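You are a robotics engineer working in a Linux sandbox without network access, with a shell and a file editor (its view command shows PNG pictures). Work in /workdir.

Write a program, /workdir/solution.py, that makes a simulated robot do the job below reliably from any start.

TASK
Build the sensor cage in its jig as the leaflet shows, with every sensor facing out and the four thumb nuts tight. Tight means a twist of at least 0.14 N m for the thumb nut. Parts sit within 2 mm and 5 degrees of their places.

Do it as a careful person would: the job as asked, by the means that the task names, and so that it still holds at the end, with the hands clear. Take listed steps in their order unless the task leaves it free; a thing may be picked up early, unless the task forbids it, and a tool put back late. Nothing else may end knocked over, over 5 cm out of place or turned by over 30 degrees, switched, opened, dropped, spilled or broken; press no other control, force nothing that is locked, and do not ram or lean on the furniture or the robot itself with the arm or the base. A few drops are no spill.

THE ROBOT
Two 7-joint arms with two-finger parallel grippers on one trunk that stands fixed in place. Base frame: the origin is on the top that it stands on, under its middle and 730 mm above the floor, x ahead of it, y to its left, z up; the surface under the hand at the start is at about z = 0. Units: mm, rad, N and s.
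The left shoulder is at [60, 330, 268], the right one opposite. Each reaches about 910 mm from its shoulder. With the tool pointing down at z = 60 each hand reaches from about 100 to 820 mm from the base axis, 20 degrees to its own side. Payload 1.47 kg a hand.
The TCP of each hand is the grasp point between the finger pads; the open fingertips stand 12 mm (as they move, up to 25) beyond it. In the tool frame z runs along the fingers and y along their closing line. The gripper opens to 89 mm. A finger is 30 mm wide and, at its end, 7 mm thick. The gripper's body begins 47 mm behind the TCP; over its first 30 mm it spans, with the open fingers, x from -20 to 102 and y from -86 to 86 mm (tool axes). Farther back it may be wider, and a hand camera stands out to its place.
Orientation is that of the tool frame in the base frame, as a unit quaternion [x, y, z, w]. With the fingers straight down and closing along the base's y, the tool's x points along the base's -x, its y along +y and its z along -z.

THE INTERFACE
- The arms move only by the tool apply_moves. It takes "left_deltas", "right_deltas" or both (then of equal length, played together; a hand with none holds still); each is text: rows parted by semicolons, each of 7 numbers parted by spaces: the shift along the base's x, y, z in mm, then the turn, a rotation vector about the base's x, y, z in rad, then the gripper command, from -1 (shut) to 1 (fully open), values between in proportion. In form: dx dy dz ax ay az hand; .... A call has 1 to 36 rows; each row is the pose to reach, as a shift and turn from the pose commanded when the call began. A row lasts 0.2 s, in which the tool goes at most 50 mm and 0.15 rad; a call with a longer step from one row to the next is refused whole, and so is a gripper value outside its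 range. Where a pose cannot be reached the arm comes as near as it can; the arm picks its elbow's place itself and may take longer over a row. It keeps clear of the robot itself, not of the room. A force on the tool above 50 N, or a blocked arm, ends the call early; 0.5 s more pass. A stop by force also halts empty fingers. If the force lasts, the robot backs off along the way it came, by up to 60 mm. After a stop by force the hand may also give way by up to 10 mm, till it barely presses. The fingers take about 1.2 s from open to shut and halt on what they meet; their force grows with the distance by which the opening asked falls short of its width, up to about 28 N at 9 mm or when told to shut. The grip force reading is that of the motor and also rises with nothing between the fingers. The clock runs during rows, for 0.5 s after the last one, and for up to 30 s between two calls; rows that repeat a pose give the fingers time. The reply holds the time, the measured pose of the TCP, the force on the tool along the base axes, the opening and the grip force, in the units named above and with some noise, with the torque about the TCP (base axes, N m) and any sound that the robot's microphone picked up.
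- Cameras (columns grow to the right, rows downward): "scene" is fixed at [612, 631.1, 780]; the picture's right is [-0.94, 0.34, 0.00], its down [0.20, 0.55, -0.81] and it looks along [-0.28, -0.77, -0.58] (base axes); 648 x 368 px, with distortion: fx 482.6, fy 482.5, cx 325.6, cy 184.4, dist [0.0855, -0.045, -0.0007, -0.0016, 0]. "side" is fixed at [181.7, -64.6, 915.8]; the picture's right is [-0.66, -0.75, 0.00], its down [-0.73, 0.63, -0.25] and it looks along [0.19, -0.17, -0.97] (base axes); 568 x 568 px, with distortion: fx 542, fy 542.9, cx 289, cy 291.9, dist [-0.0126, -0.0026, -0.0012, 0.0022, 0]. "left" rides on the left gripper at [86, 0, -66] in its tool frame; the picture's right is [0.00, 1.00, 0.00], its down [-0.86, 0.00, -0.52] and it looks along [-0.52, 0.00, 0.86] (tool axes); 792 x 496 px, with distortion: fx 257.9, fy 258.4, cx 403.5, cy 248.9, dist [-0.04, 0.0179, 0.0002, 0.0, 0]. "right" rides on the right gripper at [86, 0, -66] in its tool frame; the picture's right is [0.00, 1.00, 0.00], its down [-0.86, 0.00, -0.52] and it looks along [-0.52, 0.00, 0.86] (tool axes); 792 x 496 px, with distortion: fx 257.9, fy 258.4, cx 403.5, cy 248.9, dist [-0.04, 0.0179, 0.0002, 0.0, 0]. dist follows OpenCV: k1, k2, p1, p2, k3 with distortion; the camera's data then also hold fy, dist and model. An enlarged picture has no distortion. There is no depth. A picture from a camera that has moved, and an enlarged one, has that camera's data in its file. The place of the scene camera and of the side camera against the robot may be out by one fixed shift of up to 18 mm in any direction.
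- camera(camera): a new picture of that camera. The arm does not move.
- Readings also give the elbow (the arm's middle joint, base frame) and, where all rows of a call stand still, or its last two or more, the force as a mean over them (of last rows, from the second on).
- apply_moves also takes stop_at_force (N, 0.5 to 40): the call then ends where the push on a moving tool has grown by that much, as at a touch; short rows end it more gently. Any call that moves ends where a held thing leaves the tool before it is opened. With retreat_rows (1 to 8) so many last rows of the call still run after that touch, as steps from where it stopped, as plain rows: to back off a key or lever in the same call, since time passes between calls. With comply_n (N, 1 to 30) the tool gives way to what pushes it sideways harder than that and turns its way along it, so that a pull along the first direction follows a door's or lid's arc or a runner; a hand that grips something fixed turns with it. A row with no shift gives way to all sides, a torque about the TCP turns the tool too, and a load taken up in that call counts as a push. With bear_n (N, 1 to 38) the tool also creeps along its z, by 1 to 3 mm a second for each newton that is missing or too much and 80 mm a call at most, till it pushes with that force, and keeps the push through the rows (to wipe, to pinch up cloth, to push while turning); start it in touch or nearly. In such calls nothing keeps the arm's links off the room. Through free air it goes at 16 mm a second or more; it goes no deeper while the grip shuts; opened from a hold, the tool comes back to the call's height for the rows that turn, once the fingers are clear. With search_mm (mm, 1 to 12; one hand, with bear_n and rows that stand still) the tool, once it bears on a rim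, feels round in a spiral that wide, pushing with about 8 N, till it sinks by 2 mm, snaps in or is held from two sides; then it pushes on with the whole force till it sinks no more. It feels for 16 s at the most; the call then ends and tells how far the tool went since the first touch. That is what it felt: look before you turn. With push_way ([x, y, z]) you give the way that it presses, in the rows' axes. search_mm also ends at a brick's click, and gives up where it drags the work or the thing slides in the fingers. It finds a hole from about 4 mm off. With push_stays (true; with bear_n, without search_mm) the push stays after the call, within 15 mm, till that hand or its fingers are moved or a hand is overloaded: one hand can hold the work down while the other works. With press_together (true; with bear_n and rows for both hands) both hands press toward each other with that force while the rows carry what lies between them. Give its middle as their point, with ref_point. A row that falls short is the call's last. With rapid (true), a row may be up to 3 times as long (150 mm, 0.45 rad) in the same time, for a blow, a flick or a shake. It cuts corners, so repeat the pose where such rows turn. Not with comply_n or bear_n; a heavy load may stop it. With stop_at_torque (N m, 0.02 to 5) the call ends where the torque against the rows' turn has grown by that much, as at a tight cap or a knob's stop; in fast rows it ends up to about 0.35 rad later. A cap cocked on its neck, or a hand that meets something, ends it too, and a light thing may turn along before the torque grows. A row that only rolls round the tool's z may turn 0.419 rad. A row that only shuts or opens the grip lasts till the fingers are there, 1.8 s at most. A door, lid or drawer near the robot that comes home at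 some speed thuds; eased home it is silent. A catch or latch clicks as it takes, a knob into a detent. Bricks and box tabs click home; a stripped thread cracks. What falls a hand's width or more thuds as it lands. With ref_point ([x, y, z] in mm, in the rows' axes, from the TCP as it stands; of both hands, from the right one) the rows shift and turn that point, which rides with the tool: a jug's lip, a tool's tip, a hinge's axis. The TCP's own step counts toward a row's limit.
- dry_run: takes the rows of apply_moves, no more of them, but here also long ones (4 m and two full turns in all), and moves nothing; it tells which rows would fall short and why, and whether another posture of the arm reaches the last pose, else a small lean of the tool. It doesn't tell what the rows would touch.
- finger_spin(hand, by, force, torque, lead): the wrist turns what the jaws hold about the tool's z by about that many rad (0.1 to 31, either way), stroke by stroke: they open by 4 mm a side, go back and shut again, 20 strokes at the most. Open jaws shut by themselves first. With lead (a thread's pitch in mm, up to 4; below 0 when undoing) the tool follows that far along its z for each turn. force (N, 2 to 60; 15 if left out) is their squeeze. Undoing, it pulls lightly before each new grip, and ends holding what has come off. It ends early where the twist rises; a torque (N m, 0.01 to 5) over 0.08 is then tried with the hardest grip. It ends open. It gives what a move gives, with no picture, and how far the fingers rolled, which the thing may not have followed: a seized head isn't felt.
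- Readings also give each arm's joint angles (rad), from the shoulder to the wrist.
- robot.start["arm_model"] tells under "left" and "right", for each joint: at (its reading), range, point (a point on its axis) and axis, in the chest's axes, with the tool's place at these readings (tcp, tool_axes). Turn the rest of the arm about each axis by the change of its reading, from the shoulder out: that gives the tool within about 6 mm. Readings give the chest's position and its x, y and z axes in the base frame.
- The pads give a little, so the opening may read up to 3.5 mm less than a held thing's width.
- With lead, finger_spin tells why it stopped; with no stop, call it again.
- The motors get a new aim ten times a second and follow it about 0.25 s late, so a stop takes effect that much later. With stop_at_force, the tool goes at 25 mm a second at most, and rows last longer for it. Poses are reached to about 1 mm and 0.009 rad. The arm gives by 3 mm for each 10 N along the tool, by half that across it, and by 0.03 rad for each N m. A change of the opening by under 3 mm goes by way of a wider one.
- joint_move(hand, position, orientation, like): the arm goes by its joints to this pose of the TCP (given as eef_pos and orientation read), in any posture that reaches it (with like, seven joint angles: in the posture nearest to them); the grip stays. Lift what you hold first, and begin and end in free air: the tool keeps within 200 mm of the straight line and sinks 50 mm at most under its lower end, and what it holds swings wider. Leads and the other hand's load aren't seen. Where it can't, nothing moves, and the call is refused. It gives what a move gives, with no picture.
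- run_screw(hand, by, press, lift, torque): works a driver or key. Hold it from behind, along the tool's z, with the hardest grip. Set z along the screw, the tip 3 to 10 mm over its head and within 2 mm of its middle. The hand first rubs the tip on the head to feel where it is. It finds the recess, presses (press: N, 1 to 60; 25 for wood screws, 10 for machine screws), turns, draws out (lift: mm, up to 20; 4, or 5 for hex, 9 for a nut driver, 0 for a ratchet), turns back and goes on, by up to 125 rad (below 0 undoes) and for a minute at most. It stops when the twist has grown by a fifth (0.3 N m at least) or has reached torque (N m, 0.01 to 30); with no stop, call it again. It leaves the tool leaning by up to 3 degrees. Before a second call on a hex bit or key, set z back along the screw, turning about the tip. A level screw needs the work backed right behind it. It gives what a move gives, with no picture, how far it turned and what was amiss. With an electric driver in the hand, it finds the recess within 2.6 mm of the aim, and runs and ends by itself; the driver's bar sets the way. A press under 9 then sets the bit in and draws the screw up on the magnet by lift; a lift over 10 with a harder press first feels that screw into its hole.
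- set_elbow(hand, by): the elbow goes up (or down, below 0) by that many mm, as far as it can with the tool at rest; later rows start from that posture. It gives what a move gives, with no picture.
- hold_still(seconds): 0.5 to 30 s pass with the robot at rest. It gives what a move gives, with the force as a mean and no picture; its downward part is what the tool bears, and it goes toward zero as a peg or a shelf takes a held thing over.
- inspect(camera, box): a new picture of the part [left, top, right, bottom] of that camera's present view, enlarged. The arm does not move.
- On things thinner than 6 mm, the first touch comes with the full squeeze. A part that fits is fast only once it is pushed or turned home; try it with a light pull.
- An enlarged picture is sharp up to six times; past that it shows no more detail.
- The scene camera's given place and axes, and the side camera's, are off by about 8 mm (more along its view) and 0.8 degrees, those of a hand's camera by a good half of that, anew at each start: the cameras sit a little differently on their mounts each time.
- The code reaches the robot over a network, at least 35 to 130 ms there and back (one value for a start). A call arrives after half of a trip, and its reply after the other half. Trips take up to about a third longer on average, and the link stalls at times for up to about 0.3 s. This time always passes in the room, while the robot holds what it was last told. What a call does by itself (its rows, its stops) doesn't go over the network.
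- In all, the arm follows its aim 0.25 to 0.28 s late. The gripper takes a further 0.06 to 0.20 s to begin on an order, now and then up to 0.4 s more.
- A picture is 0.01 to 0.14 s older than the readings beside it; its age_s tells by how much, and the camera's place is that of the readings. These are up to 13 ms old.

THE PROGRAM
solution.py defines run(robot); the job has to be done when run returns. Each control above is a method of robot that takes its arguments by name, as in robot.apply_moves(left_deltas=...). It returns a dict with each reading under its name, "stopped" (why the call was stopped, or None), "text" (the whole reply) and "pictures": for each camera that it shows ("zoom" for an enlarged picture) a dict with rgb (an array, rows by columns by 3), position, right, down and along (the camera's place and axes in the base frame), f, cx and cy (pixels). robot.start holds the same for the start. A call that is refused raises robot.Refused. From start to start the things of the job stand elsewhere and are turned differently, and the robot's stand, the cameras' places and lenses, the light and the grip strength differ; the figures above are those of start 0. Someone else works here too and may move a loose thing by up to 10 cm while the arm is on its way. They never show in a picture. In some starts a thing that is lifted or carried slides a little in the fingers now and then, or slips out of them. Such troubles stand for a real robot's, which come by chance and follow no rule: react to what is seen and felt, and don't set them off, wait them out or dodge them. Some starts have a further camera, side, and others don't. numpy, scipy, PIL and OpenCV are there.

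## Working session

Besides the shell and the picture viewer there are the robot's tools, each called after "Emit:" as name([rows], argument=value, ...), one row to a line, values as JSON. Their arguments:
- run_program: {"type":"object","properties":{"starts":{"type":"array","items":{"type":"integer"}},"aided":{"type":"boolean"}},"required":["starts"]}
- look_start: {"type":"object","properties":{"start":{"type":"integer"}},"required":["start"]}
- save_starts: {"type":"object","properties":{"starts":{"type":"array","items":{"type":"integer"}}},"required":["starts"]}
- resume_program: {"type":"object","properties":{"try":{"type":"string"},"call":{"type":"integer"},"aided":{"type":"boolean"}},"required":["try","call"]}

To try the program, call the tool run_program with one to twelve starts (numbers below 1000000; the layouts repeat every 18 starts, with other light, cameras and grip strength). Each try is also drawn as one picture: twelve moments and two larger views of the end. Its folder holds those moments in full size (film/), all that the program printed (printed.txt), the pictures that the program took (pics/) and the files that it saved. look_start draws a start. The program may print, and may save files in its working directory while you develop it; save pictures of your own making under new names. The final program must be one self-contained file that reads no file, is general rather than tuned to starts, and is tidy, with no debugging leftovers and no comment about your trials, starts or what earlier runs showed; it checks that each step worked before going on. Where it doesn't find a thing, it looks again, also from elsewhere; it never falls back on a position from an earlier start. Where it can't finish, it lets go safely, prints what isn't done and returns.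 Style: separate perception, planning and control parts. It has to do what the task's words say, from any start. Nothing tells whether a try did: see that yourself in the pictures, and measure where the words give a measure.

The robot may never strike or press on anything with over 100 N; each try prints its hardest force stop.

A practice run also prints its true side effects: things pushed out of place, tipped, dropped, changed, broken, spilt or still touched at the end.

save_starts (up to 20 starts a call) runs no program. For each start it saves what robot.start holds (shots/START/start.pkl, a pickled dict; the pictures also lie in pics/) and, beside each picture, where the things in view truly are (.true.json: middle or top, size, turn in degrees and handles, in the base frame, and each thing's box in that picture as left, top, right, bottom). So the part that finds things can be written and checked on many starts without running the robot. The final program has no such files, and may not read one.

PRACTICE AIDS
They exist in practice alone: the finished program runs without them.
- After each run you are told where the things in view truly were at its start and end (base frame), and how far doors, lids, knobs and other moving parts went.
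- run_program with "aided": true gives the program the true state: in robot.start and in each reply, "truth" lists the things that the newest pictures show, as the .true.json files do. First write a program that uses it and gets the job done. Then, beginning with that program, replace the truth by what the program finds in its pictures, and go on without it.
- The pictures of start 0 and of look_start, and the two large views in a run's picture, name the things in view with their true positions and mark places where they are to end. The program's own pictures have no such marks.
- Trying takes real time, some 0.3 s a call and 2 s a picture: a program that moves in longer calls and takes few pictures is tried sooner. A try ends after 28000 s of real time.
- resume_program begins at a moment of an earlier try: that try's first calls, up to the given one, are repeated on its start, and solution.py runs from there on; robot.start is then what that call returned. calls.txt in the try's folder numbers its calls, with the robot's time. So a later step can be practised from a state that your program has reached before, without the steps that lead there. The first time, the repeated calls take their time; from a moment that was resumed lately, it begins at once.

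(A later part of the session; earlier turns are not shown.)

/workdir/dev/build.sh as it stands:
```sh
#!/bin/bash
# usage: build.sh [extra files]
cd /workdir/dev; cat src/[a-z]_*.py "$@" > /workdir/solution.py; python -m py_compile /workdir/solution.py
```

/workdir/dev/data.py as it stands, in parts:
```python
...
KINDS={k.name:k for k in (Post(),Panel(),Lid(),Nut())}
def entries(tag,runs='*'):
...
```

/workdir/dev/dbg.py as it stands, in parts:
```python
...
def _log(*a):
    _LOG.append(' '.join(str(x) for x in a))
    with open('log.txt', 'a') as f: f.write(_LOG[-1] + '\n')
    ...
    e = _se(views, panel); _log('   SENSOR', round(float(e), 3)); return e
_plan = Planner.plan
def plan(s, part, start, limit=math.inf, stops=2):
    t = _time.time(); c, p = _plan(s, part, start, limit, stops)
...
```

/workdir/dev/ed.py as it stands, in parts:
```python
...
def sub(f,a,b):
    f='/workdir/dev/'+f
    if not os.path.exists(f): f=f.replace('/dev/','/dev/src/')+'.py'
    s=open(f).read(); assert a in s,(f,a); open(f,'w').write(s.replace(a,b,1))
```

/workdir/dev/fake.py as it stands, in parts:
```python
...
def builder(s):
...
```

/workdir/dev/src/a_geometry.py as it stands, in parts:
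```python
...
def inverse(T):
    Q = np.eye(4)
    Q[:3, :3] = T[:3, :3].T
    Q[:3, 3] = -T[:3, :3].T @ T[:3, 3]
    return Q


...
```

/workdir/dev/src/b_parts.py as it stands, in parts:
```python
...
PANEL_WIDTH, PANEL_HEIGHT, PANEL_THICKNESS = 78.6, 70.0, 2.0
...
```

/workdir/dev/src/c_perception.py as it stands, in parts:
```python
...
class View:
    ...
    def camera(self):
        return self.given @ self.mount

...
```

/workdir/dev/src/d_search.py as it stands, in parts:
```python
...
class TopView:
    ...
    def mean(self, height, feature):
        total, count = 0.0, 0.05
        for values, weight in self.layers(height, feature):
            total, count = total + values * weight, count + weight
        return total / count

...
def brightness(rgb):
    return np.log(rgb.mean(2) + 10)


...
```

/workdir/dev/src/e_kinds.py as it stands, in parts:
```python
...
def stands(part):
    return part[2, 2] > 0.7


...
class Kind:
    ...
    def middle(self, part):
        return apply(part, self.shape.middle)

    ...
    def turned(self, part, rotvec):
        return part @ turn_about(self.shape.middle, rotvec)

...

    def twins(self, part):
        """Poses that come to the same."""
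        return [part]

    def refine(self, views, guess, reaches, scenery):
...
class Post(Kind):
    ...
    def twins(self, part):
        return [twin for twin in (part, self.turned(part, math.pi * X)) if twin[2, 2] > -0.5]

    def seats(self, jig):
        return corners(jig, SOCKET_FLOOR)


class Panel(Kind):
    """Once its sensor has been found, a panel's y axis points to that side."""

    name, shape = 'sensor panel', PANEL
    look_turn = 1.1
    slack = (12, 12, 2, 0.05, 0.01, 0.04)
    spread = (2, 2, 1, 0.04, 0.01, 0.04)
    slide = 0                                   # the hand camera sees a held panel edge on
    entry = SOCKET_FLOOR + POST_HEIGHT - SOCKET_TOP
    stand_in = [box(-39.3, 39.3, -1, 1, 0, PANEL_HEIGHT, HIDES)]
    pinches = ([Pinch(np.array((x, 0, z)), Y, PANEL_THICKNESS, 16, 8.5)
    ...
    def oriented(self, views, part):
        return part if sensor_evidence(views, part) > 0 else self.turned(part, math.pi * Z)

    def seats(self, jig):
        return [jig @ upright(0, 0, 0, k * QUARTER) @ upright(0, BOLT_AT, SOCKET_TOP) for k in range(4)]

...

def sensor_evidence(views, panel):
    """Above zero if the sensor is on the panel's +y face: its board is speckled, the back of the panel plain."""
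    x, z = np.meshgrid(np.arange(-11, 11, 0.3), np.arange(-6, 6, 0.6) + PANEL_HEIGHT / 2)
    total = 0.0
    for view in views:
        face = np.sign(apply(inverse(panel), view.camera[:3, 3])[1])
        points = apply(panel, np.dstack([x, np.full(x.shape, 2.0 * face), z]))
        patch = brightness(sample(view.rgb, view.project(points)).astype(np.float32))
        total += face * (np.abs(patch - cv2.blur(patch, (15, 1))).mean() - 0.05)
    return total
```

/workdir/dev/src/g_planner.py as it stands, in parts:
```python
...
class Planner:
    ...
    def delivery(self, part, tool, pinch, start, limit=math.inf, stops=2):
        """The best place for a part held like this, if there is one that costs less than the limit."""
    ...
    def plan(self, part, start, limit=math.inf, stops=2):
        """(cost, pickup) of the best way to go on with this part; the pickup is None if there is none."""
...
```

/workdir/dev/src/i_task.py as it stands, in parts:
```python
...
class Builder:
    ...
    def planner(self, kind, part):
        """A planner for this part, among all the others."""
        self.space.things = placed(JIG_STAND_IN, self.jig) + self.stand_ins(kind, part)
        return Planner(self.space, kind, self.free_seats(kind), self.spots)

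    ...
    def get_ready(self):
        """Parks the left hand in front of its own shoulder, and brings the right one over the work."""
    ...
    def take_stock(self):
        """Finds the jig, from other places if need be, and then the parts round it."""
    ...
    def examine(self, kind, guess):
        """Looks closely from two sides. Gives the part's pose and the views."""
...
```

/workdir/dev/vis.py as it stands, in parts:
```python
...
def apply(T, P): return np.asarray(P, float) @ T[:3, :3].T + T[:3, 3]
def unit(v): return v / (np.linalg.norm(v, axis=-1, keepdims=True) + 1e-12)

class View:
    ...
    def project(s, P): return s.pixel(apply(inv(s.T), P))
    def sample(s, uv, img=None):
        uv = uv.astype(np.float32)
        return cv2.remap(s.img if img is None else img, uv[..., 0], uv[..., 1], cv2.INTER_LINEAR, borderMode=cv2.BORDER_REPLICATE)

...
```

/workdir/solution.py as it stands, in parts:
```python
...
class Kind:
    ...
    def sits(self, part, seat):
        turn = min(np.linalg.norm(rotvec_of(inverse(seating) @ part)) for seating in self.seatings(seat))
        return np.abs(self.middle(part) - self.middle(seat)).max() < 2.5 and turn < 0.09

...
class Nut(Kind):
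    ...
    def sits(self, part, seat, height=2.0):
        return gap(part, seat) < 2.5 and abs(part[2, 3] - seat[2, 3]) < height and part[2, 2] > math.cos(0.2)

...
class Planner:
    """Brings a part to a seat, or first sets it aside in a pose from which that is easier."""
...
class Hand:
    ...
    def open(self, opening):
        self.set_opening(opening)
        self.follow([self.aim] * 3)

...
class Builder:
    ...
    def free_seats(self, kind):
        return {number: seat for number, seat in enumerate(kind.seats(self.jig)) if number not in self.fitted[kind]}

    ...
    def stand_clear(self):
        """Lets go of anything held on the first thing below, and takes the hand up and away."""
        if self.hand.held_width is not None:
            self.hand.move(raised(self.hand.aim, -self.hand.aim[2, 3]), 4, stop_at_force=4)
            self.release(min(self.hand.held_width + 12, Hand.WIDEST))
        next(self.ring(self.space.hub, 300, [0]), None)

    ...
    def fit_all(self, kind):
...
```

```bash
cd /workdir/dev; rm -rf src_v8; cp -r src src_v8; cat > x12.py <<'E'


def _x(robot):
    b = Builder(robot); b.get_ready(); b.take_stock(); k = b.kinds[1]
    for guess in list(b.loose[k])[::3]:
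        with contextlib.suppress(Trouble): b.examine(k, guess)
_run = _x
E
./build.sh dbg.py x12.py && echo ok; cat data.py; sed -n 40,62p src/b_parts.py
```

```text
ok
from lib import *
KINDS={k.name:k for k in (Post(),Panel(),Lid(),Nut())}
def entries(tag,runs='*'):
    for f in sorted(glob.glob(f'/workdir/runs/{runs}/data.pkl')):
        run=f.split('/')[-2]; P=runviews(run)
        for d in pickle.load(open(f,'rb')):
            if d['tag']==tag:
                d['run']=run; d['K']=KINDS[d['kind']]
                d['V']=lambda d=d,P=P:[View(loadpic(P[n]),o,d['mount']) for n,o in d['views']]
                if 'scenery' in d: d['scenery']=[Solid(*s) for s in d['scenery']]
                yield d
               Solid(leg(half, top - 0.4), leg(half - 0.4, top)),
               box(half - 0.2, half + 0.02, -1.35, 1.35, 3, top - 3, DARK)]
    return fourfold(quarter) + [box(-4.05, 4.05, -4.05, 4.05, 0, top), disc(0, 2.75, DARK), disc(top, 2.75, DARK)]


def panel_solids():
    """The plate spans x and z. Room is left for the sensor on either face."""
    w, h, t = PANEL_WIDTH / 2, PANEL_HEIGHT / 2, PANEL_THICKNESS / 2
    flat = []
    for u, v in itertools.product((-1, 1), repeat=2):
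        for corners in ([(0, h - 7.5), (w, h - 7.5), (w, h - 2.3), (w - 2.3, h), (0, h)],
                        [(w - 8, 0), (w, 0), (w, h - 7), (w - 8, h - 7)],
                        [(14.7, 8.5), (w - 6, h - 8.6), (w - 9.6, h - 5), (11.5, 12)],
                        [(0, 0), (14.7, 0), (14.7, 8.5), (11.5, 12), (0, 12)]):
            flat.append(prism(np.array(corners) * (u, v), -t, t))
    flat.append(box(-12.6, 12.6, -8.8, 8.8, -SENSOR_HEIGHT, SENSOR_HEIGHT, HIDES))
    return placed(flat, pose((0, 0, h), (QUARTER, 0, 0)))


def lid_solids():
    w, t = LID_WIDTH / 2, LID_THICKNESS
    hole = circle(3.1, BOLT_AT, BOLT_AT, 16)
    ways = hole - BOLT_AT
```

Emit:
run_program(starts=[200,201,202,203,204,205,206,207,208,209])

```text
start 200: the program ran to its end; ended at 63 s after 39 calls; force stops 0; side effects: none; picture: runs/035_start200/film.png
truly, at the start (base frame, mm): corner post middle [386.0, 80.0, 46.0], turned -92.0 degrees; sensor panel middle [286.0, -360.0, 41.0], turned -105.0 degrees; corner post middle [384.0, 32.0, 46.0], turned -92.0 degrees; sensor panel middle [321.0, -369.0, 41.0], turned -105.0 degrees; corner post middle [438.0, 77.0, 46.0], turned -92.0 degrees; sensor panel middle [356.0, -378.0, 41.0], turned -105.0 degrees; corner post middle [436.0, 29.0, 46.0], turned -92.0 degrees; sensor panel middle [390.0, -388.0, 41.0], turned -105.0 degrees; slip ring panel middle [185.0, -357.0, 17.0], turned 173.0 degrees; thumb nut middle [266.0, 23.0, 14.0], turned -105.0 degrees; thumb nut middle [468.0, -102.0, 6.0], turned 115.0 degrees; thumb nut middle [445.0, -29.0, 6.0], turned -85.0 degrees; thumb nut middle [475.0, -277.0, 6.0], turned -133.0 degrees; panel rack middle [341.0, -375.0, 10.0], turned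 -105.0 degrees; tape measure middle [516.0, -435.0, 33.0], turned -170.0 degrees; cage base middle [336.0, -150.0, 52.0], turned -90.0 degrees
truly, at the end (base frame, mm): corner post middle [386.0, 80.0, 46.0], turned -92.0 degrees; sensor panel middle [286.0, -360.0, 41.0], turned -105.0 degrees; corner post middle [384.0, 32.0, 46.0], turned -92.0 degrees; sensor panel middle [321.0, -369.0, 41.0], turned -105.0 degrees; corner post middle [438.0, 77.0, 46.0], turned -92.0 degrees; sensor panel middle [356.0, -378.0, 41.0], turned -105.0 degrees; corner post middle [436.0, 29.0, 46.0], turned -92.0 degrees; sensor panel middle [390.0, -388.0, 41.0], turned -105.0 degrees; slip ring panel middle [185.0, -357.0, 17.0], turned 173.0 degrees; thumb nut middle [266.0, 23.0, 14.0], turned -105.0 degrees; thumb nut middle [468.0, -102.0, 6.0], turned 115.0 degrees; thumb nut middle [445.0, -29.0, 6.0], turned -85.0 degrees; thumb nut middle [475.0, -277.0, 6.0], turned -133.0 degrees; panel rack middle [341.0, -375.0, 10.0], turned -105.0 degrees; cage base middle [336.0, -150.0, 52.0], turned -90.0 degrees; tape measure middle [516.0, -435.0, 33.0], turned -170.0 degrees
real 65 s; cpu 8 troubles 0 blocked 0

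start 201: the program ran to its end; ended at 59 s after 40 calls; force stops 0; side effects: none; picture: runs/035_start201/film.png
truly, at the start (base frame, mm): corner post middle [358.0, 49.0, 46.0], turned -90.0 degrees; sensor panel middle [305.0, -405.0, 41.0], turned -64.0 degrees; corner post middle [358.0, 1.0, 46.0], turned -90.0 degrees; sensor panel middle [337.0, -389.0, 41.0], turned -64.0 degrees; corner post middle [410.0, 49.0, 46.0], turned -90.0 degrees; sensor panel middle [369.0, -373.0, 41.0], turned -64.0 degrees; corner post middle [410.0, 1.0, 46.0], turned -90.0 degrees; sensor panel middle [402.0, -358.0, 41.0], turned -64.0 degrees; slip ring panel middle [478.0, -172.0, 17.0], turned -158.0 degrees; thumb nut middle [181.0, -30.0, 6.0], turned -53.0 degrees; thumb nut middle [217.0, -150.0, 6.0], turned -177.0 degrees; thumb nut middle [258.0, 1.0, 14.0], turned 171.0 degrees; thumb nut middle [476.0, 51.0, 6.0], turned -92.0 degrees; tape measure middle [516.0, -435.0, 33.0], turned -170.0 degrees; panel rack middle [356.0, -380.0, 10.0], turned -64.0 degrees; insulating tape middle [616.0, -430.0, 10.0], turned 110.0 degrees
truly, at the end (base frame, mm): corner post middle [358.0, 49.0, 46.0], turned -90.0 degrees; sensor panel middle [305.0, -405.0, 41.0], turned -64.0 degrees; corner post middle [358.0, 1.0, 46.0], turned -90.0 degrees; sensor panel middle [337.0, -389.0, 41.0], turned -64.0 degrees; corner post middle [410.0, 49.0, 46.0], turned -90.0 degrees; sensor panel middle [369.0, -373.0, 41.0], turned -64.0 degrees; corner post middle [410.0, 1.0, 46.0], turned -90.0 degrees; sensor panel middle [402.0, -358.0, 41.0], turned -64.0 degrees; slip ring panel middle [478.0, -172.0, 17.0], turned -158.0 degrees; thumb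 nut middle [181.0, -30.0, 6.0], turned -53.0 degrees; thumb nut middle [217.0, -150.0, 6.0], turned -177.0 degrees; thumb nut middle [258.0, 1.0, 14.0], turned 171.0 degrees; thumb nut middle [476.0, 51.0, 6.0], turned -92.0 degrees; panel rack middle [356.0, -380.0, 10.0], turned -64.0 degrees; tape measure middle [516.0, -435.0, 33.0], turned -170.0 degrees; cage base middle [336.0, -150.0, 52.0], turned -90.0 degrees
real 63 s; cpu 8 troubles 0 blocked 0

start 202: the program ran to its end; ended at 60 s after 39 calls; force stops 0; side effects: none; picture: runs/035_start202/film.png
truly, at the start (base frame, mm): corner post middle [307.0, 34.0, 46.0], turned -85.0 degrees; sensor panel middle [413.0, -292.0, 41.0], turned -110.0 degrees; corner post middle [311.0, -14.0, 46.0], turned -85.0 degrees; sensor panel middle [447.0, -304.0, 41.0], turned -110.0 degrees; corner post middle [359.0, 38.0, 46.0], turned -85.0 degrees; sensor panel middle [481.0, -317.0, 41.0], turned -110.0 degrees; corner post middle [363.0, -10.0, 46.0], turned -85.0 degrees; sensor panel middle [515.0, -329.0, 41.0], turned -110.0 degrees; slip ring panel middle [246.0, -350.0, 17.0], turned -96.0 degrees; thumb nut middle [231.0, -138.0, 6.0], turned -45.0 degrees; thumb nut middle [304.0, -252.0, 6.0], turned -82.0 degrees; thumb nut middle [206.0, 92.0, 6.0], turned -110.0 degrees; thumb nut middle [150.0, -265.0, 6.0], turned -156.0 degrees; tape measure middle [516.0, -435.0, 33.0], turned -170.0 degrees; panel rack middle [467.0, -312.0, 10.0], turned -110.0 degrees; cage base middle [336.0, -150.0, 52.0], turned -90.0 degrees
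truly, at the end (base frame, mm): corner post middle [307.0, 34.0, 46.0], turned -85.0 degrees; sensor panel middle [413.0, -292.0, 41.0], turned -110.0 degrees; corner post middle [311.0, -14.0, 46.0], turned -85.0 degrees; sensor panel middle [447.0, -304.0, 41.0], turned -110.0 degrees; corner post middle [359.0, 38.0, 46.0], turned -85.0 degrees; sensor panel middle [481.0, -317.0, 41.0], turned -110.0 degrees; corner post middle [363.0, -10.0, 46.0], turned -85.0 degrees; sensor panel middle [515.0, -329.0, 41.0], turned -110.0 degrees; slip ring panel middle [246.0, -350.0, 17.0], turned -96.0 degrees; thumb nut middle [231.0, -138.0, 6.0], turned -45.0 degrees; thumb nut middle [304.0, -252.0, 6.0], turned -82.0 degrees; thumb nut middle [206.0, 92.0, 6.0], turned -110.0 degrees; thumb nut middle [150.0, -265.0, 6.0], turned -156.0 degrees; panel rack middle [467.0, -312.0, 10.0], turned -110.0 degrees; tape measure middle [516.0, -435.0, 33.0], turned -170.0 degrees; cage base middle [336.0, -150.0, 52.0], turned -90.0 degrees
real 64 s; cpu 8 troubles 0 blocked 0

start 203: the program ran to its end; ended at 63 s after 39 calls; force stops 0; side effects: none; picture: runs/035_start203/film.png
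truly, at the start (base frame, mm): corner post middle [355.0, 39.0, 46.0], turned -100.0 degrees; sensor panel middle [312.0, -319.0, 41.0], turned -89.0 degrees; corner post middle [346.0, -9.0, 46.0], turned -100.0 degrees; sensor panel middle [348.0, -318.0, 41.0], turned -89.0 degrees; corner post middle [406.0, 29.0, 46.0], turned -100.0 degrees; sensor panel middle [384.0, -318.0, 41.0], turned -89.0 degrees; corner post middle [398.0, -18.0, 46.0], turned -100.0 degrees; sensor panel middle [420.0, -317.0, 41.0], turned -89.0 degrees; slip ring panel middle [171.0, -224.0, 17.0], turned -15.0 degrees; thumb nut middle [443.0, -226.0, 6.0], turned 146.0 degrees; thumb nut middle [520.0, -165.0, 6.0], turned 173.0 degrees; thumb nut middle [459.0, -19.0, 6.0], turned -145.0 degrees; thumb nut middle [174.0, -39.0, 6.0], turned 133.0 degrees; peg board middle [329.0, 19.0, 12.0], turned -100.0 degrees; motor driver module middle [407.0, 188.0, 21.0], turned 0.0 degrees; cage base middle [336.0, -150.0, 52.0], turned -90.0 degrees
truly, at the end (base frame, mm): corner post middle [355.0, 39.0, 46.0], turned -100.0 degrees; sensor panel middle [312.0, -319.0, 41.0], turned -89.0 degrees; corner post middle [346.0, -9.0, 46.0], turned -100.0 degrees; sensor panel middle [348.0, -318.0, 41.0], turned -89.0 degrees; corner post middle [406.0, 29.0, 46.0], turned -100.0 degrees; sensor panel middle [384.0, -318.0, 41.0], turned -89.0 degrees; corner post middle [398.0, -18.0, 46.0], turned -100.0 degrees; sensor panel middle [420.0, -317.0, 41.0], turned -89.0 degrees; slip ring panel middle [171.0, -224.0, 17.0], turned -15.0 degrees; thumb nut middle [443.0, -226.0, 6.0], turned 146.0 degrees; thumb nut middle [520.0, -165.0, 6.0], turned 173.0 degrees; thumb nut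 middle [459.0, -19.0, 6.0], turned -145.0 degrees; thumb nut middle [174.0, -39.0, 6.0], turned 133.0 degrees; panel rack middle [370.0, -318.0, 10.0], turned -89.0 degrees; cage base middle [336.0, -150.0, 52.0], turned -90.0 degrees; tape measure middle [516.0, -435.0, 33.0], turned -170.0 degrees
real 53 s; cpu 8 troubles 0 blocked 0

start 204: the program ran to its end; ended at 62 s after 39 calls; force stops 0; side effects: none; picture: runs/035_start204/film.png
truly, at the start (base frame, mm): corner post middle [388.0, 59.0, 46.0], turned -105.0 degrees; sensor panel middle [321.0, -312.0, 41.0], turned -92.0 degrees; corner post middle [375.0, 13.0, 46.0], turned -105.0 degrees; sensor panel middle [357.0, -313.0, 41.0], turned -92.0 degrees; corner post middle [438.0, 46.0, 46.0], turned -105.0 degrees; sensor panel middle [393.0, -315.0, 41.0], turned -92.0 degrees; corner post middle [426.0, -1.0, 46.0], turned -105.0 degrees; sensor panel middle [429.0, -316.0, 41.0], turned -92.0 degrees; slip ring panel middle [196.0, -377.0, 17.0], turned -86.0 degrees; thumb nut middle [437.0, -121.0, 6.0], turned 3.0 degrees; thumb nut middle [503.0, -219.0, 6.0], turned 32.0 degrees; thumb nut middle [496.0, -166.0, 6.0], turned -37.0 degrees; thumb nut middle [353.0, 85.0, 14.0], turned -136.0 degrees; peg board middle [361.0, 42.0, 12.0], turned -105.0 degrees; tape measure middle [516.0, -435.0, 33.0], turned -170.0 degrees; panel rack middle [379.0, -314.0, 10.0], turned -92.0 degrees
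truly, at the end (base frame, mm): corner post middle [388.0, 59.0, 46.0], turned -105.0 degrees; sensor panel middle [321.0, -312.0, 41.0], turned -92.0 degrees; corner post middle [375.0, 13.0, 46.0], turned -105.0 degrees; sensor panel middle [357.0, -313.0, 41.0], turned -92.0 degrees; corner post middle [438.0, 46.0, 46.0], turned -105.0 degrees; sensor panel middle [393.0, -315.0, 41.0], turned -92.0 degrees; corner post middle [426.0, -1.0, 46.0], turned -105.0 degrees; sensor panel middle [429.0, -316.0, 41.0], turned -92.0 degrees; slip ring panel middle [196.0, -377.0, 17.0], turned -86.0 degrees; thumb nut middle [437.0, -121.0, 6.0], turned 3.0 degrees; thumb nut middle [503.0, -219.0, 6.0], turned 32.0 degrees; thumb nut middle [496.0, -166.0, 6.0], turned -37.0 degrees; thumb nut middle [353.0, 85.0, 14.0], turned -136.0 degrees; panel rack middle [379.0, -314.0, 10.0], turned -92.0 degrees; cage base middle [336.0, -150.0, 52.0], turned -90.0 degrees; tape measure middle [516.0, -435.0, 33.0], turned -170.0 degrees
real 68 s; cpu 8 troubles 0 blocked 0

start 205: the program ran to its end; ended at 62 s after 39 calls; force stops 0; side effects: none; picture: runs/035_start205/film.png
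truly, at the start (base frame, mm): corner post middle [320.0, 47.0, 46.0], turned -67.0 degrees; sensor panel middle [391.0, -299.0, 41.0], turned -93.0 degrees; corner post middle [339.0, 2.0, 46.0], turned -67.0 degrees; sensor panel middle [427.0, -301.0, 41.0], turned -93.0 degrees; corner post middle [368.0, 67.0, 46.0], turned -67.0 degrees; sensor panel middle [463.0, -303.0, 41.0], turned -93.0 degrees; corner post middle [387.0, 22.0, 46.0], turned -67.0 degrees; sensor panel middle [499.0, -305.0, 41.0], turned -93.0 degrees; slip ring panel middle [269.0, -355.0, 17.0], turned 164.0 degrees; thumb nut middle [233.0, -234.0, 6.0], turned 153.0 degrees; thumb nut middle [170.0, 51.0, 6.0], turned 85.0 degrees; thumb nut middle [161.0, -117.0, 6.0], turned 0.0 degrees; thumb nut middle [451.0, 58.0, 6.0], turned 147.0 degrees; motor driver module middle [407.0, 188.0, 21.0], turned 0.0 degrees; purple blade fuse middle [341.0, 188.0, 19.0], turned -90.0 degrees; orange blade fuse middle [275.0, 188.0, 19.0], turned -90.0 degrees
truly, at the end (base frame, mm): corner post middle [320.0, 47.0, 46.0], turned -67.0 degrees; sensor panel middle [391.0, -299.0, 41.0], turned -93.0 degrees; corner post middle [339.0, 2.0, 46.0], turned -67.0 degrees; sensor panel middle [427.0, -301.0, 41.0], turned -93.0 degrees; corner post middle [368.0, 67.0, 46.0], turned -67.0 degrees; sensor panel middle [463.0, -303.0, 41.0], turned -93.0 degrees; corner post middle [387.0, 22.0, 46.0], turned -67.0 degrees; sensor panel middle [499.0, -305.0, 41.0], turned -93.0 degrees; slip ring panel middle [269.0, -355.0, 17.0], turned 164.0 degrees; thumb nut middle [233.0, -234.0, 6.0], turned 153.0 degrees; thumb nut middle [170.0, 51.0, 6.0], turned 85.0 degrees; thumb nut middle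 [161.0, -117.0, 6.0], turned 0.0 degrees; thumb nut middle [451.0, 58.0, 6.0], turned 147.0 degrees; panel rack middle [448.0, -302.0, 10.0], turned -93.0 degrees; cage base middle [336.0, -150.0, 52.0], turned -90.0 degrees; tape measure middle [516.0, -435.0, 33.0], turned -170.0 degrees
real 66 s; cpu 8 troubles 0 blocked 0

start 206: the program ran to its end; ended at 68 s after 42 calls; force stops 0; side effects: none; picture: runs/035_start206/film.png
truly, at the start (base frame, mm): corner post middle [420.0, -146.0, 46.0], turned -97.0 degrees; sensor panel middle [327.0, -563.0, 41.0], turned -83.0 degrees; corner post middle [414.0, -194.0, 46.0], turned -97.0 degrees; sensor panel middle [362.0, -558.0, 41.0], turned -83.0 degrees; corner post middle [471.0, -152.0, 46.0], turned -97.0 degrees; sensor panel middle [398.0, -554.0, 41.0], turned -83.0 degrees; corner post middle [466.0, -200.0, 46.0], turned -97.0 degrees; sensor panel middle [434.0, -549.0, 41.0], turned -83.0 degrees; slip ring panel middle [167.0, -468.0, 17.0], turned -167.0 degrees; thumb nut middle [474.0, -303.0, 6.0], turned 66.0 degrees; thumb nut middle [214.0, -350.0, 6.0], turned -106.0 degrees; thumb nut middle [227.0, -208.0, 6.0], turned 157.0 degrees; thumb nut middle [472.0, -258.0, 6.0], turned -152.0 degrees; motor driver module middle [407.0, -12.0, 21.0], turned 0.0 degrees; gyro module middle [407.0, 42.0, 15.0], turned -90.0 degrees; purple blade fuse middle [341.0, -12.0, 19.0], turned -90.0 degrees
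truly, at the end (base frame, mm): corner post middle [420.0, -146.0, 46.0], turned -97.0 degrees; sensor panel middle [327.0, -563.0, 41.0], turned -83.0 degrees; corner post middle [414.0, -194.0, 46.0], turned -97.0 degrees; sensor panel middle [362.0, -558.0, 41.0], turned -83.0 degrees; corner post middle [471.0, -152.0, 46.0], turned -97.0 degrees; sensor panel middle [398.0, -554.0, 41.0], turned -83.0 degrees; corner post middle [466.0, -200.0, 46.0], turned -97.0 degrees; sensor panel middle [434.0, -549.0, 41.0], turned -83.0 degrees; slip ring panel middle [167.0, -468.0, 17.0], turned -167.0 degrees; thumb nut middle [474.0, -303.0, 6.0], turned 66.0 degrees; thumb nut middle [214.0, -350.0, 6.0], turned -106.0 degrees; thumb nut middle [227.0, -208.0, 6.0], turned 157.0 degrees; thumb nut middle [472.0, -258.0, 6.0], turned -152.0 degrees; panel rack middle [384.0, -556.0, 10.0], turned -83.0 degrees; tape measure middle [516.0, -635.0, 33.0], turned -170.0 degrees; cage base middle [336.0, -350.0, 52.0], turned -90.0 degrees
real 57 s; cpu 8 troubles 0 blocked 0

start 207: the program ran to its end; ended at 61 s after 39 calls; force stops 0; side effects: none; picture: runs/035_start207/film.png
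truly, at the start (base frame, mm): corner post middle [460.0, 21.0, 46.0], turned -89.0 degrees; sensor panel middle [418.0, -301.0, 41.0], turned -95.0 degrees; corner post middle [461.0, -27.0, 46.0], turned -89.0 degrees; sensor panel middle [454.0, -305.0, 41.0], turned -95.0 degrees; corner post middle [512.0, 22.0, 46.0], turned -89.0 degrees; sensor panel middle [490.0, -308.0, 41.0], turned -95.0 degrees; corner post middle [513.0, -26.0, 46.0], turned -89.0 degrees; sensor panel middle [526.0, -312.0, 41.0], turned -95.0 degrees; slip ring panel middle [168.0, -228.0, 17.0], turned -1.0 degrees; thumb nut middle [361.0, 84.0, 6.0], turned -159.0 degrees; thumb nut middle [268.0, -317.0, 6.0], turned -69.0 degrees; thumb nut middle [303.0, 59.0, 6.0], turned 37.0 degrees; thumb nut middle [231.0, -17.0, 6.0], turned 111.0 degrees; tape measure middle [516.0, -435.0, 33.0], turned -170.0 degrees; panel rack middle [475.0, -307.0, 10.0], turned -95.0 degrees; purple blade fuse middle [341.0, 188.0, 19.0], turned -90.0 degrees
truly, at the end (base frame, mm): corner post middle [460.0, 21.0, 46.0], turned -89.0 degrees; sensor panel middle [418.0, -301.0, 41.0], turned -95.0 degrees; corner post middle [461.0, -27.0, 46.0], turned -89.0 degrees; sensor panel middle [454.0, -305.0, 41.0], turned -95.0 degrees; corner post middle [512.0, 22.0, 46.0], turned -89.0 degrees; sensor panel middle [490.0, -308.0, 41.0], turned -95.0 degrees; corner post middle [513.0, -26.0, 46.0], turned -89.0 degrees; sensor panel middle [526.0, -312.0, 41.0], turned -95.0 degrees; slip ring panel middle [168.0, -228.0, 17.0], turned -1.0 degrees; thumb nut middle [361.0, 84.0, 6.0], turned -159.0 degrees; thumb nut middle [268.0, -317.0, 6.0], turned -69.0 degrees; thumb nut middle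 [303.0, 59.0, 6.0], turned 37.0 degrees; thumb nut middle [231.0, -17.0, 6.0], turned 111.0 degrees; panel rack middle [475.0, -307.0, 10.0], turned -95.0 degrees; tape measure middle [516.0, -435.0, 33.0], turned -170.0 degrees; cage base middle [336.0, -150.0, 52.0], turned -90.0 degrees
real 64 s; cpu 8 troubles 0 blocked 0

start 208: the program ran to its end; ended at 63 s after 39 calls; force stops 0; side effects: none; picture: runs/035_start208/film.png
truly, at the start (base frame, mm): corner post middle [462.0, -183.0, 46.0], turned -90.0 degrees; sensor panel middle [413.0, -530.0, 41.0], turned -94.0 degrees; corner post middle [461.0, -231.0, 46.0], turned -90.0 degrees; sensor panel middle [449.0, -532.0, 41.0], turned -94.0 degrees; corner post middle [514.0, -183.0, 46.0], turned -90.0 degrees; sensor panel middle [485.0, -534.0, 41.0], turned -94.0 degrees; corner post middle [513.0, -231.0, 46.0], turned -90.0 degrees; sensor panel middle [521.0, -536.0, 41.0], turned -94.0 degrees; slip ring panel middle [146.0, -462.0, 17.0], turned -130.0 degrees; thumb nut middle [288.0, -487.0, 6.0], turned -178.0 degrees; thumb nut middle [520.0, -56.0, 6.0], turned 80.0 degrees; thumb nut middle [190.0, -314.0, 6.0], turned 100.0 degrees; thumb nut middle [252.0, -398.0, 6.0], turned 24.0 degrees; panel rack middle [470.0, -533.0, 10.0], turned -94.0 degrees; tape measure middle [516.0, -635.0, 33.0], turned -170.0 degrees; motor driver module middle [407.0, -12.0, 21.0], turned 0.0 degrees
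truly, at the end (base frame, mm): corner post middle [462.0, -183.0, 46.0], turned -90.0 degrees; sensor panel middle [413.0, -530.0, 41.0], turned -94.0 degrees; corner post middle [461.0, -231.0, 46.0], turned -90.0 degrees; sensor panel middle [449.0, -532.0, 41.0], turned -94.0 degrees; corner post middle [514.0, -183.0, 46.0], turned -90.0 degrees; sensor panel middle [485.0, -534.0, 41.0], turned -94.0 degrees; corner post middle [513.0, -231.0, 46.0], turned -90.0 degrees; sensor panel middle [521.0, -536.0, 41.0], turned -94.0 degrees; slip ring panel middle [146.0, -462.0, 17.0], turned -130.0 degrees; thumb nut middle [288.0, -487.0, 6.0], turned -178.0 degrees; thumb nut middle [520.0, -56.0, 6.0], turned 80.0 degrees; thumb nut middle [190.0, -314.0, 6.0], turned 100.0 degrees; thumb nut middle [252.0, -398.0, 6.0], turned 24.0 degrees; panel rack middle [470.0, -533.0, 10.0], turned -94.0 degrees; tape measure middle [516.0, -635.0, 33.0], turned -170.0 degrees; cage base middle [336.0, -350.0, 52.0], turned -90.0 degrees
real 65 s; cpu 8 troubles 0 blocked 0

start 209: the program ran to its end; ended at 70 s after 43 calls; force stops 0; side effects: none; picture: runs/035_start209/film.png
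truly, at the start (base frame, mm): corner post middle [204.0, -104.0, 46.0], turned -67.0 degrees; sensor panel middle [282.0, -508.0, 41.0], turned -86.0 degrees; corner post middle [223.0, -149.0, 46.0], turned -67.0 degrees; sensor panel middle [318.0, -506.0, 41.0], turned -86.0 degrees; corner post middle [252.0, -84.0, 46.0], turned -67.0 degrees; sensor panel middle [354.0, -504.0, 41.0], turned -86.0 degrees; corner post middle [270.0, -129.0, 46.0], turned -67.0 degrees; sensor panel middle [390.0, -501.0, 41.0], turned -86.0 degrees; slip ring panel middle [99.0, -449.0, 17.0], turned 178.0 degrees; thumb nut middle [349.0, -144.0, 6.0], turned 98.0 degrees; thumb nut middle [388.0, -57.0, 6.0], turned -18.0 degrees; thumb nut middle [398.0, -263.0, 6.0], turned -64.0 degrees; thumb nut middle [364.0, -416.0, 6.0], turned 121.0 degrees; motor driver module middle [357.0, 38.0, 21.0], turned 0.0 degrees; insulating tape middle [586.0, -20.0, 10.0], turned 165.0 degrees; gyro module middle [357.0, 92.0, 15.0], turned -90.0 degrees
truly, at the end (base frame, mm): corner post middle [204.0, -104.0, 46.0], turned -67.0 degrees; sensor panel middle [282.0, -508.0, 41.0], turned -86.0 degrees; corner post middle [223.0, -149.0, 46.0], turned -67.0 degrees; sensor panel middle [318.0, -506.0, 41.0], turned -86.0 degrees; corner post middle [252.0, -84.0, 46.0], turned -67.0 degrees; sensor panel middle [354.0, -504.0, 41.0], turned -86.0 degrees; corner post middle [270.0, -129.0, 46.0], turned -67.0 degrees; sensor panel middle [390.0, -501.0, 41.0], turned -86.0 degrees; slip ring panel middle [99.0, -449.0, 17.0], turned 178.0 degrees; thumb nut middle [349.0, -144.0, 6.0], turned 98.0 degrees; thumb nut middle [388.0, -57.0, 6.0], turned -18.0 degrees; thumb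 nut middle [398.0, -263.0, 6.0], turned -64.0 degrees; thumb nut middle [364.0, -416.0, 6.0], turned 121.0 degrees; panel rack middle [339.0, -505.0, 10.0], turned -86.0 degrees; tape measure middle [466.0, -585.0, 33.0], turned -170.0 degrees; cage base middle [286.0, -300.0, 52.0], turned -90.0 degrees
real 72 s; cpu 8 troubles 0 blocked 0
```

```bash
cd /workdir/dev; export OMP_NUM_THREADS=1; nproc; cat > t40.py <<'E'
from data import *
K=KINDS['sensor panel']; tiles=[]
for d in entries('locate',sys.argv[1]):
    if d['kind']!='sensor panel' or d['support']<0.45: continue
    V=d['V'](); part=d['result']
    part=part if sensor_evidence(V,part)>0 else K.turned(part,math.pi*Z)
    for v in V:
        c=apply(inverse(part),v.camera[:3,3])-(0,0,35)
        if c[1]<0: continue
        x,z=np.meshgrid(np.arange(15,-15,-0.12),np.arange(12,-12,-0.12)+35)
        im=sample(v.rgb,v.project(apply(part,np.dstack([x,np.full(x.shape,2.6),z])))).astype(np.float32)
        im=(255*(im/im.max())**.7).astype(np.uint8)[:,:,::-1].copy()
        cv2.putText(im,f"{d['run'][-3:]} {math.degrees(math.asin(unit(c)[1])):.0f}",(2,14),0,.5,(0,255,255))
        tiles.append(im)
tiles=tiles[:25]
while len(tiles)%5: tiles.append(tiles[0]*0)
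cv2.imwrite('v.png',np.vstack([np.hstack(tiles[i:i+5]) for i in range(0,len(tiles),5)]))
E
python t40.py '035*'
```

```text
1
```

View /workdir/dev/v.png

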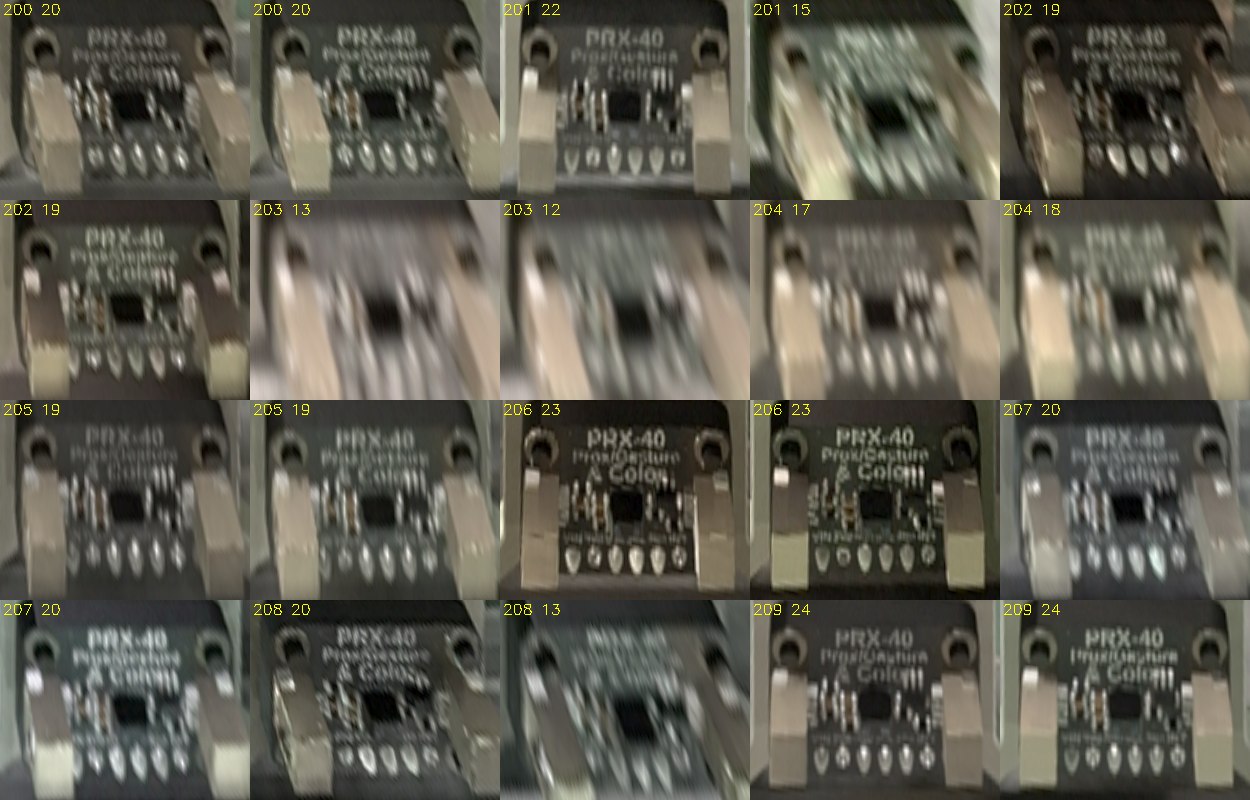

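```bash
cd /workdir/dev; export OMP_NUM_THREADS=1; grep -n "def brightness" -A4 src/*.py; cat > t41.py <<'E'
from data import *
K=KINDS['sensor panel']
def pins(view,panel):
    x,z=np.meshgrid(np.arange(-6.3,6.4,0.3),np.arange(5.5,8.6,0.5))
    out=[]
    for side in (-1,1):
        pts=apply(panel,np.dstack([x,np.full(x.shape,2.8),35+side*z]))
        p=brightness(sample(view.rgb,view.project(pts)).astype(np.float32))
        p=p-p.mean(1,keepdims=True)
        a=np.abs((p*np.exp(2j*math.pi*x/2.54)).mean(1))
        out+= [a.mean(), a.mean()/p.std()]
    return np.array(out)
for d in entries('locate',sys.argv[1]):
    if d['kind']!='sensor panel' or d['support']<0.45: continue
    V=d['V'](); part=d['result']
    part=part if sensor_evidence(V,part)>0 else K.turned(part,math.pi*Z)
    s=f"{d['run'][-3:]} z{K.middle(part)[2]:.0f}"
    for v in sorted(V,key=lambda v:-apply(inverse(part),v.camera[:3,3])[1]):
        c=apply(inverse(part),v.camera[:3,3])-(0,0,35)
        s+=f" | {math.degrees(math.asin(unit(c)[1])):3.0f} "+' '.join(f'{q:.3f}' for q in pins(v,part))
    print(s)
E
python t41.py '035*'
```

```text
src/d_search.py:90:def brightness(rgb):
src/d_search.py-91-    return np.log(rgb.mean(2) + 10)
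src/d_search.py-92-
src/d_search.py-93-
src/d_search.py-94-def yellowness(rgb):
200 z41 |  20 0.185 0.522 0.019 0.083 | -24 0.003 0.102 0.009 0.163
200 z41 |  20 0.184 0.529 0.021 0.070 | -24 0.002 0.128 0.006 0.078
201 z42 |  22 0.152 0.501 0.016 0.069 | -22 0.001 0.154 0.020 0.232
201 z42 |  15 0.095 0.356 0.025 0.129 | -22 0.003 0.111 0.005 0.066
202 z41 |  19 0.267 0.481 0.027 0.081 | -11 0.004 0.104 0.020 0.147
202 z41 |  19 0.201 0.542 0.028 0.098 | -24 0.006 0.131 0.019 0.112
203 z40 |  13 0.102 0.560 0.007 0.093 | -22 0.003 0.088 0.002 0.037
203 z41 |  12 0.104 0.499 0.018 0.212 | -22 0.003 0.099 0.006 0.097
204 z41 |  17 0.181 0.651 0.010 0.074 | -24 0.002 0.115 0.008 0.082
204 z42 |  18 0.168 0.649 0.014 0.080 | -24 0.003 0.125 0.008 0.116
205 z41 |  19 0.230 0.591 0.019 0.091 | -15 0.004 0.127 0.014 0.190
205 z41 |  19 0.240 0.613 0.020 0.071 | -21 0.003 0.146 0.010 0.120
206 z41 |  23 0.317 0.543 0.048 0.110 | -23 0.004 0.183 0.011 0.127
206 z41 |  23 0.212 0.505 0.038 0.096 | -23 0.008 0.087 0.018 0.131
207 z41 |  20 0.266 0.593 0.018 0.077 | -19 0.002 0.123 0.010 0.129
207 z41 |  20 0.277 0.622 0.021 0.067 | -25 0.003 0.197 0.006 0.115
208 z41 |  20 0.194 0.475 0.029 0.088 | -19 0.007 0.099 0.013 0.112
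208 z41 |  13 0.146 0.429 0.019 0.094 | -25 0.002 0.106 0.007 0.060
209 z42 |  24 0.257 0.586 0.031 0.110 | -25 0.002 0.107 0.008 0.119
209 z41 |  24 0.226 0.573 0.044 0.122 | -25 0.001 0.121 0.013 0.126
```

```bash
cd /workdir/dev; export OMP_NUM_THREADS=1; sed -n 1,22p src/b_parts.py; cat > /tmp/e3.py <<'E'
from ed import sub
sub('e_kinds', '''    """Once its sensor has been found, a panel's y axis points to that side."""
''', '''    """Once its sensor has been seen, a panel's y axis points to that side, and its z axis away from the pins."""
''')
sub('e_kinds', '''    def twins(self, part):
        return [twin for twin in (part, self.turned(part, math.pi * Y)) if twin[2, 2] > -0.5]

''', '')
sub('e_kinds', '''        return part if sensor_evidence(views, part) > 0 else self.turned(part, math.pi * Z)
''', '''        """Unless its pins show otherwise, it is not taken to stand on its head."""
        part = part if sensor_evidence(views, part) > 0 else self.turned(part, math.pi * Z)
        benefit = math.copysign(0.05, part[2, 2] + 0.5)
        return part if pin_evidence(views, part) + benefit > 0 else self.turned(part, math.pi * Y)
''')
sub('e_kinds', '''def sensor_evidence(views, panel):
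    """Above zero if the sensor is on the panel's +y face: its board is speckled, the back of the panel plain."""
    x, z = np.meshgrid(np.arange(-11, 11, 0.3), np.arange(-6, 6, 0.6) + PANEL_HEIGHT / 2)
    total = 0.0
    for view in views:
        face = np.sign(apply(inverse(panel), view.camera[:3, 3])[1])
        points = apply(panel, np.dstack([x, np.full(x.shape, 2.0 * face), z]))
        patch = brightness(sample(view.rgb, view.project(points)).astype(np.float32))
        total += face * (np.abs(patch - cv2.blur(patch, (15, 1))).mean() - 0.05)
    return total
''', '''def face_seen(view, panel):
    return np.sign(apply(inverse(panel), view.camera[:3, 3])[1])


def board_patch(view, panel, xs, y, zs):
    """The brightness over a grid of points about the middle of a panel."""
    x, z = np.meshgrid(xs, zs + PANEL_HEIGHT / 2)
    points = apply(panel, np.dstack([x, np.full(x.shape, y), z]))
    return brightness(sample(view.rgb, view.project(points)).astype(np.float32))


def sensor_evidence(views, panel):
    """Above zero if the sensor is on the panel's +y face: its board is speckled, the back of the panel plain."""
    total = 0.0
    for view in views:
        face = face_seen(view, panel)
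        patch = board_patch(view, panel, np.arange(-11, 11, 0.3), 2.0 * face, np.arange(-6, 6, 0.6))
        total += face * (np.abs(patch - cv2.blur(patch, (15, 1))).mean() - 0.05)
    return total


def pin_evidence(views, panel):
    """Above zero if the sensor's row of evenly spaced pins is on the panel's -z side."""
    xs, total = np.arange(-6.3, 6.4, 0.3), 0.0
    for view, side in itertools.product(views, (-1, 1)):
        if face_seen(view, panel) > 0:
            patch = board_patch(view, panel, xs, 2.8, side * np.arange(5.5, 8.6, 0.5))
            ripple = (patch - patch.mean(1, keepdims=True)) @ np.exp(2j * math.pi * xs / PIN_PITCH) / len(xs)
            total -= side * np.abs(ripple).mean()
    return total
''')
E
PYTHONPATH=. python /tmp/e3.py; grep -n "SENSOR_HEIGHT" src/b_parts.py | head -1; grep -n "def free_spots" -A22 src/d_search.py
```

```text
# ======================================================================================
# The parts and the hand. A part's origin is in the middle of its underside.
# ======================================================================================

BOLT_AT = 44.0          # from the middle of the jig, along both of its axes
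SOCKET_FLOOR = 10.5     # heights above the bench
SOCKET_TOP = 15.5
BOLT_TOP = 95.7
BOARD_TOP = 8.0
RACK_FLOOR = 6.0
RAIL_HEIGHT = 14.0      # above the floor of the rack
RACK_SLOTS = (-54, -18, 18, 54)     # across the rack, from its middle
POST_WIDTH, POST_HEIGHT = 15.0, 76.0
PANEL_WIDTH, PANEL_HEIGHT, PANEL_THICKNESS = 78.6, 70.0, 2.0
SENSOR_HEIGHT = 6.0     # from the middle of the panel's plate
LID_WIDTH, LID_THICKNESS = 106.0, 2.0      # the lid is the slip ring panel
FLANGE_WIDTH, HUB_WIDTH, HUB_TOP, LID_HEIGHT = 44.0, 22.0, 30.0, 34.5
LID_TILT = 0.52         # when it lies upside down, on its hub and one edge
NUT_WIDTH, NUT_HEIGHT = 19.3, 12.0
THREAD_PITCH = 0.8


15:SENSOR_HEIGHT = 6.0     # from the middle of the panel's plate
116:def free_spots(top, jig, shoulder):
117-    """(cost, point) of a few places on the bare bench that are roomy and easy to work at."""
118-    layers = list(top.layers(0, hue))
119-    round_jig = np.abs(np.hypot(top.x - jig[0, 3], top.y - jig[1, 3]) - 160) < 50
120-    colour = np.median(np.vstack([hues[round_jig & (weight > 0.2)] for hues, weight in layers]), 0)
121-    bare = [(np.linalg.norm(hues - colour, axis=2) < 0.45 * np.linalg.norm(colour)) & (weight > 0.05)
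122-            for hues, weight in layers]
123-    room = ndimage.distance_transform_edt(np.sum(bare, 0) > 1) * top.cell
124-    reach, out = (np.hypot(top.x - x, top.y - y) for x, y in (shoulder[:2], jig[:2, 3]))
125-    score = np.minimum(room, 60) - np.clip(250 - reach, 0, None) / 2 - np.abs(out - 150) / 6
126-    return [((60 - value) / 20, (x, y, 0)) for value, x, y, _ in top.peaks(lambda yaw: score, [0], 3, 60)]
127-
128-
129-def search_jig(top):
130-    """Four dark square frames on a light ground."""
131-    image = top.mean(SOCKET_FLOOR + 2.5, lambda rgb: brightness(rgb) - cv2.blur(brightness(rgb), (31, 31)))
132-
133-    def score_at(yaw):
134-        frame = top.average(image, [rectangle(11, 11), rectangle(7.5, 7.5)], yaw)
135-        inside = top.average(image, [rectangle(6, 6)], yaw)
136-        around = top.average(image, [rectangle(17, 17), rectangle(13, 13)], yaw)
137-        socket = np.minimum(inside + 0.1, around) - frame
138-        corners = apply(upright(0, 0, 0, yaw), np.c_[rectangle(BOLT_AT, BOLT_AT), np.zeros(4)])
```

```bash
cd /workdir/dev; export OMP_NUM_THREADS=1; sed -i "s/^SENSOR_HEIGHT = 6.0 .*/&\nPIN_PITCH = 2.54        # of the pins along the lower edge of the sensor's board/" src/b_parts.py; cat > t42.py <<'E'
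from fake import *
def setup(s,free):
    b=builder(s); po,k=b.kinds[:2]
    b.fitted[po]=dict(enumerate(po.seats(b.jig))); b.loose[po]=[]
    b.fitted[k]={i:T for i,T in enumerate(k.seats(b.jig)) if i not in free}; b.loose[k]=b.loose[k][:len(free)-1]
    b.loose[b.kinds[3]]=[]
    b.spots=[(0,tuple(b.jig[:3,3]+d)) for d in ((150,0,0),(-90,120,0))]
    return b,k
def chain(b,k,part):
    out=[];t=time.time()
    for _ in range(5):
        P=b.planner(k,part); c,p=P.plan(part,b.hand.angles)
        if p is None: out.append('FAIL'); break
        d=P.delivery(p.part,p.tool,p.pinch,p.angles)
        out.append(f"{c:.0f}:w{p.pinch.width:.0f}>"+('seat' if d.seat is not None else 'prop' if stands(d.part) else 'up' if d.part[2,1]>0 else 'down'))
        if d.seat is not None: break
        part=d.part
    return ' '.join(out)+f' ({time.time()-t:.0f}s)'
if __name__=='__main__':
  for s in map(int,sys.argv[1:]):
    for i in range(4):
        b,k=setup(s,[i]); print(s,'seat',i,chain(b,k,k.turned(k.seats(b.jig)[i],math.pi*Y)),flush=True)
E
timeout 560 python t42.py 3 13
```

```text
3 seat 0 37:w2>down 22:w79>seat (17s)
3 seat 1 32:w2>down 17:w79>seat (14s)
3 seat 2 37:w2>down 21:w79>seat (16s)
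3 seat 3 36:w2>down 21:w79>seat (17s)
13 seat 0 37:w2>down 23:w79>seat (12s)
13 seat 1 37:w2>down 17:w79>seat (11s)
13 seat 2 37:w2>down 23:w79>seat (11s)
13 seat 3 42:w2>up 28:w27>prop 10:w2>seat (10s)
```

```bash
cd /workdir/dev; python - <<'E'
s=open('dbg.py').read()
if '_pe =' not in s:
    s=s.replace("_plan = Planner.plan\n","_pe = pin_evidence; _FLIP = [1]\ndef pin_evidence(views, panel):\n    e = _pe(views, panel) * _FLIP[0]; _log('   PINS', round(float(e), 3), 'z', panel[2, 2].round(2), 'y', panel[2, 1].round(2)); return e\n_plan = Planner.plan\n")
    open('dbg.py','w').write(s)
E
cat > x13.py <<'E'


_step2 = Builder.step
def _step3(s, kind):
    n = len(s.fitted[kind])
    if isinstance(kind, Panel) and any(kind.sits(s.loose[kind][0], seat) for seat in s.free_seats(kind).values()): _FLIP[0] = -1
    _step2(s, kind)
    if len(s.fitted[kind]) > n: _FLIP[0] = 1
Builder.step = _step3
def _x(robot):
    b = Builder(robot); b.get_ready(); b.take_stock()
    for k in b.kinds[:2]: b.fit_all(k)
    b.stand_clear()
_run = _x
E
./build.sh dbg.py x13.py && grep -c "PINS\|PIN_PITCH" ../solution.py
```

```text
3
```

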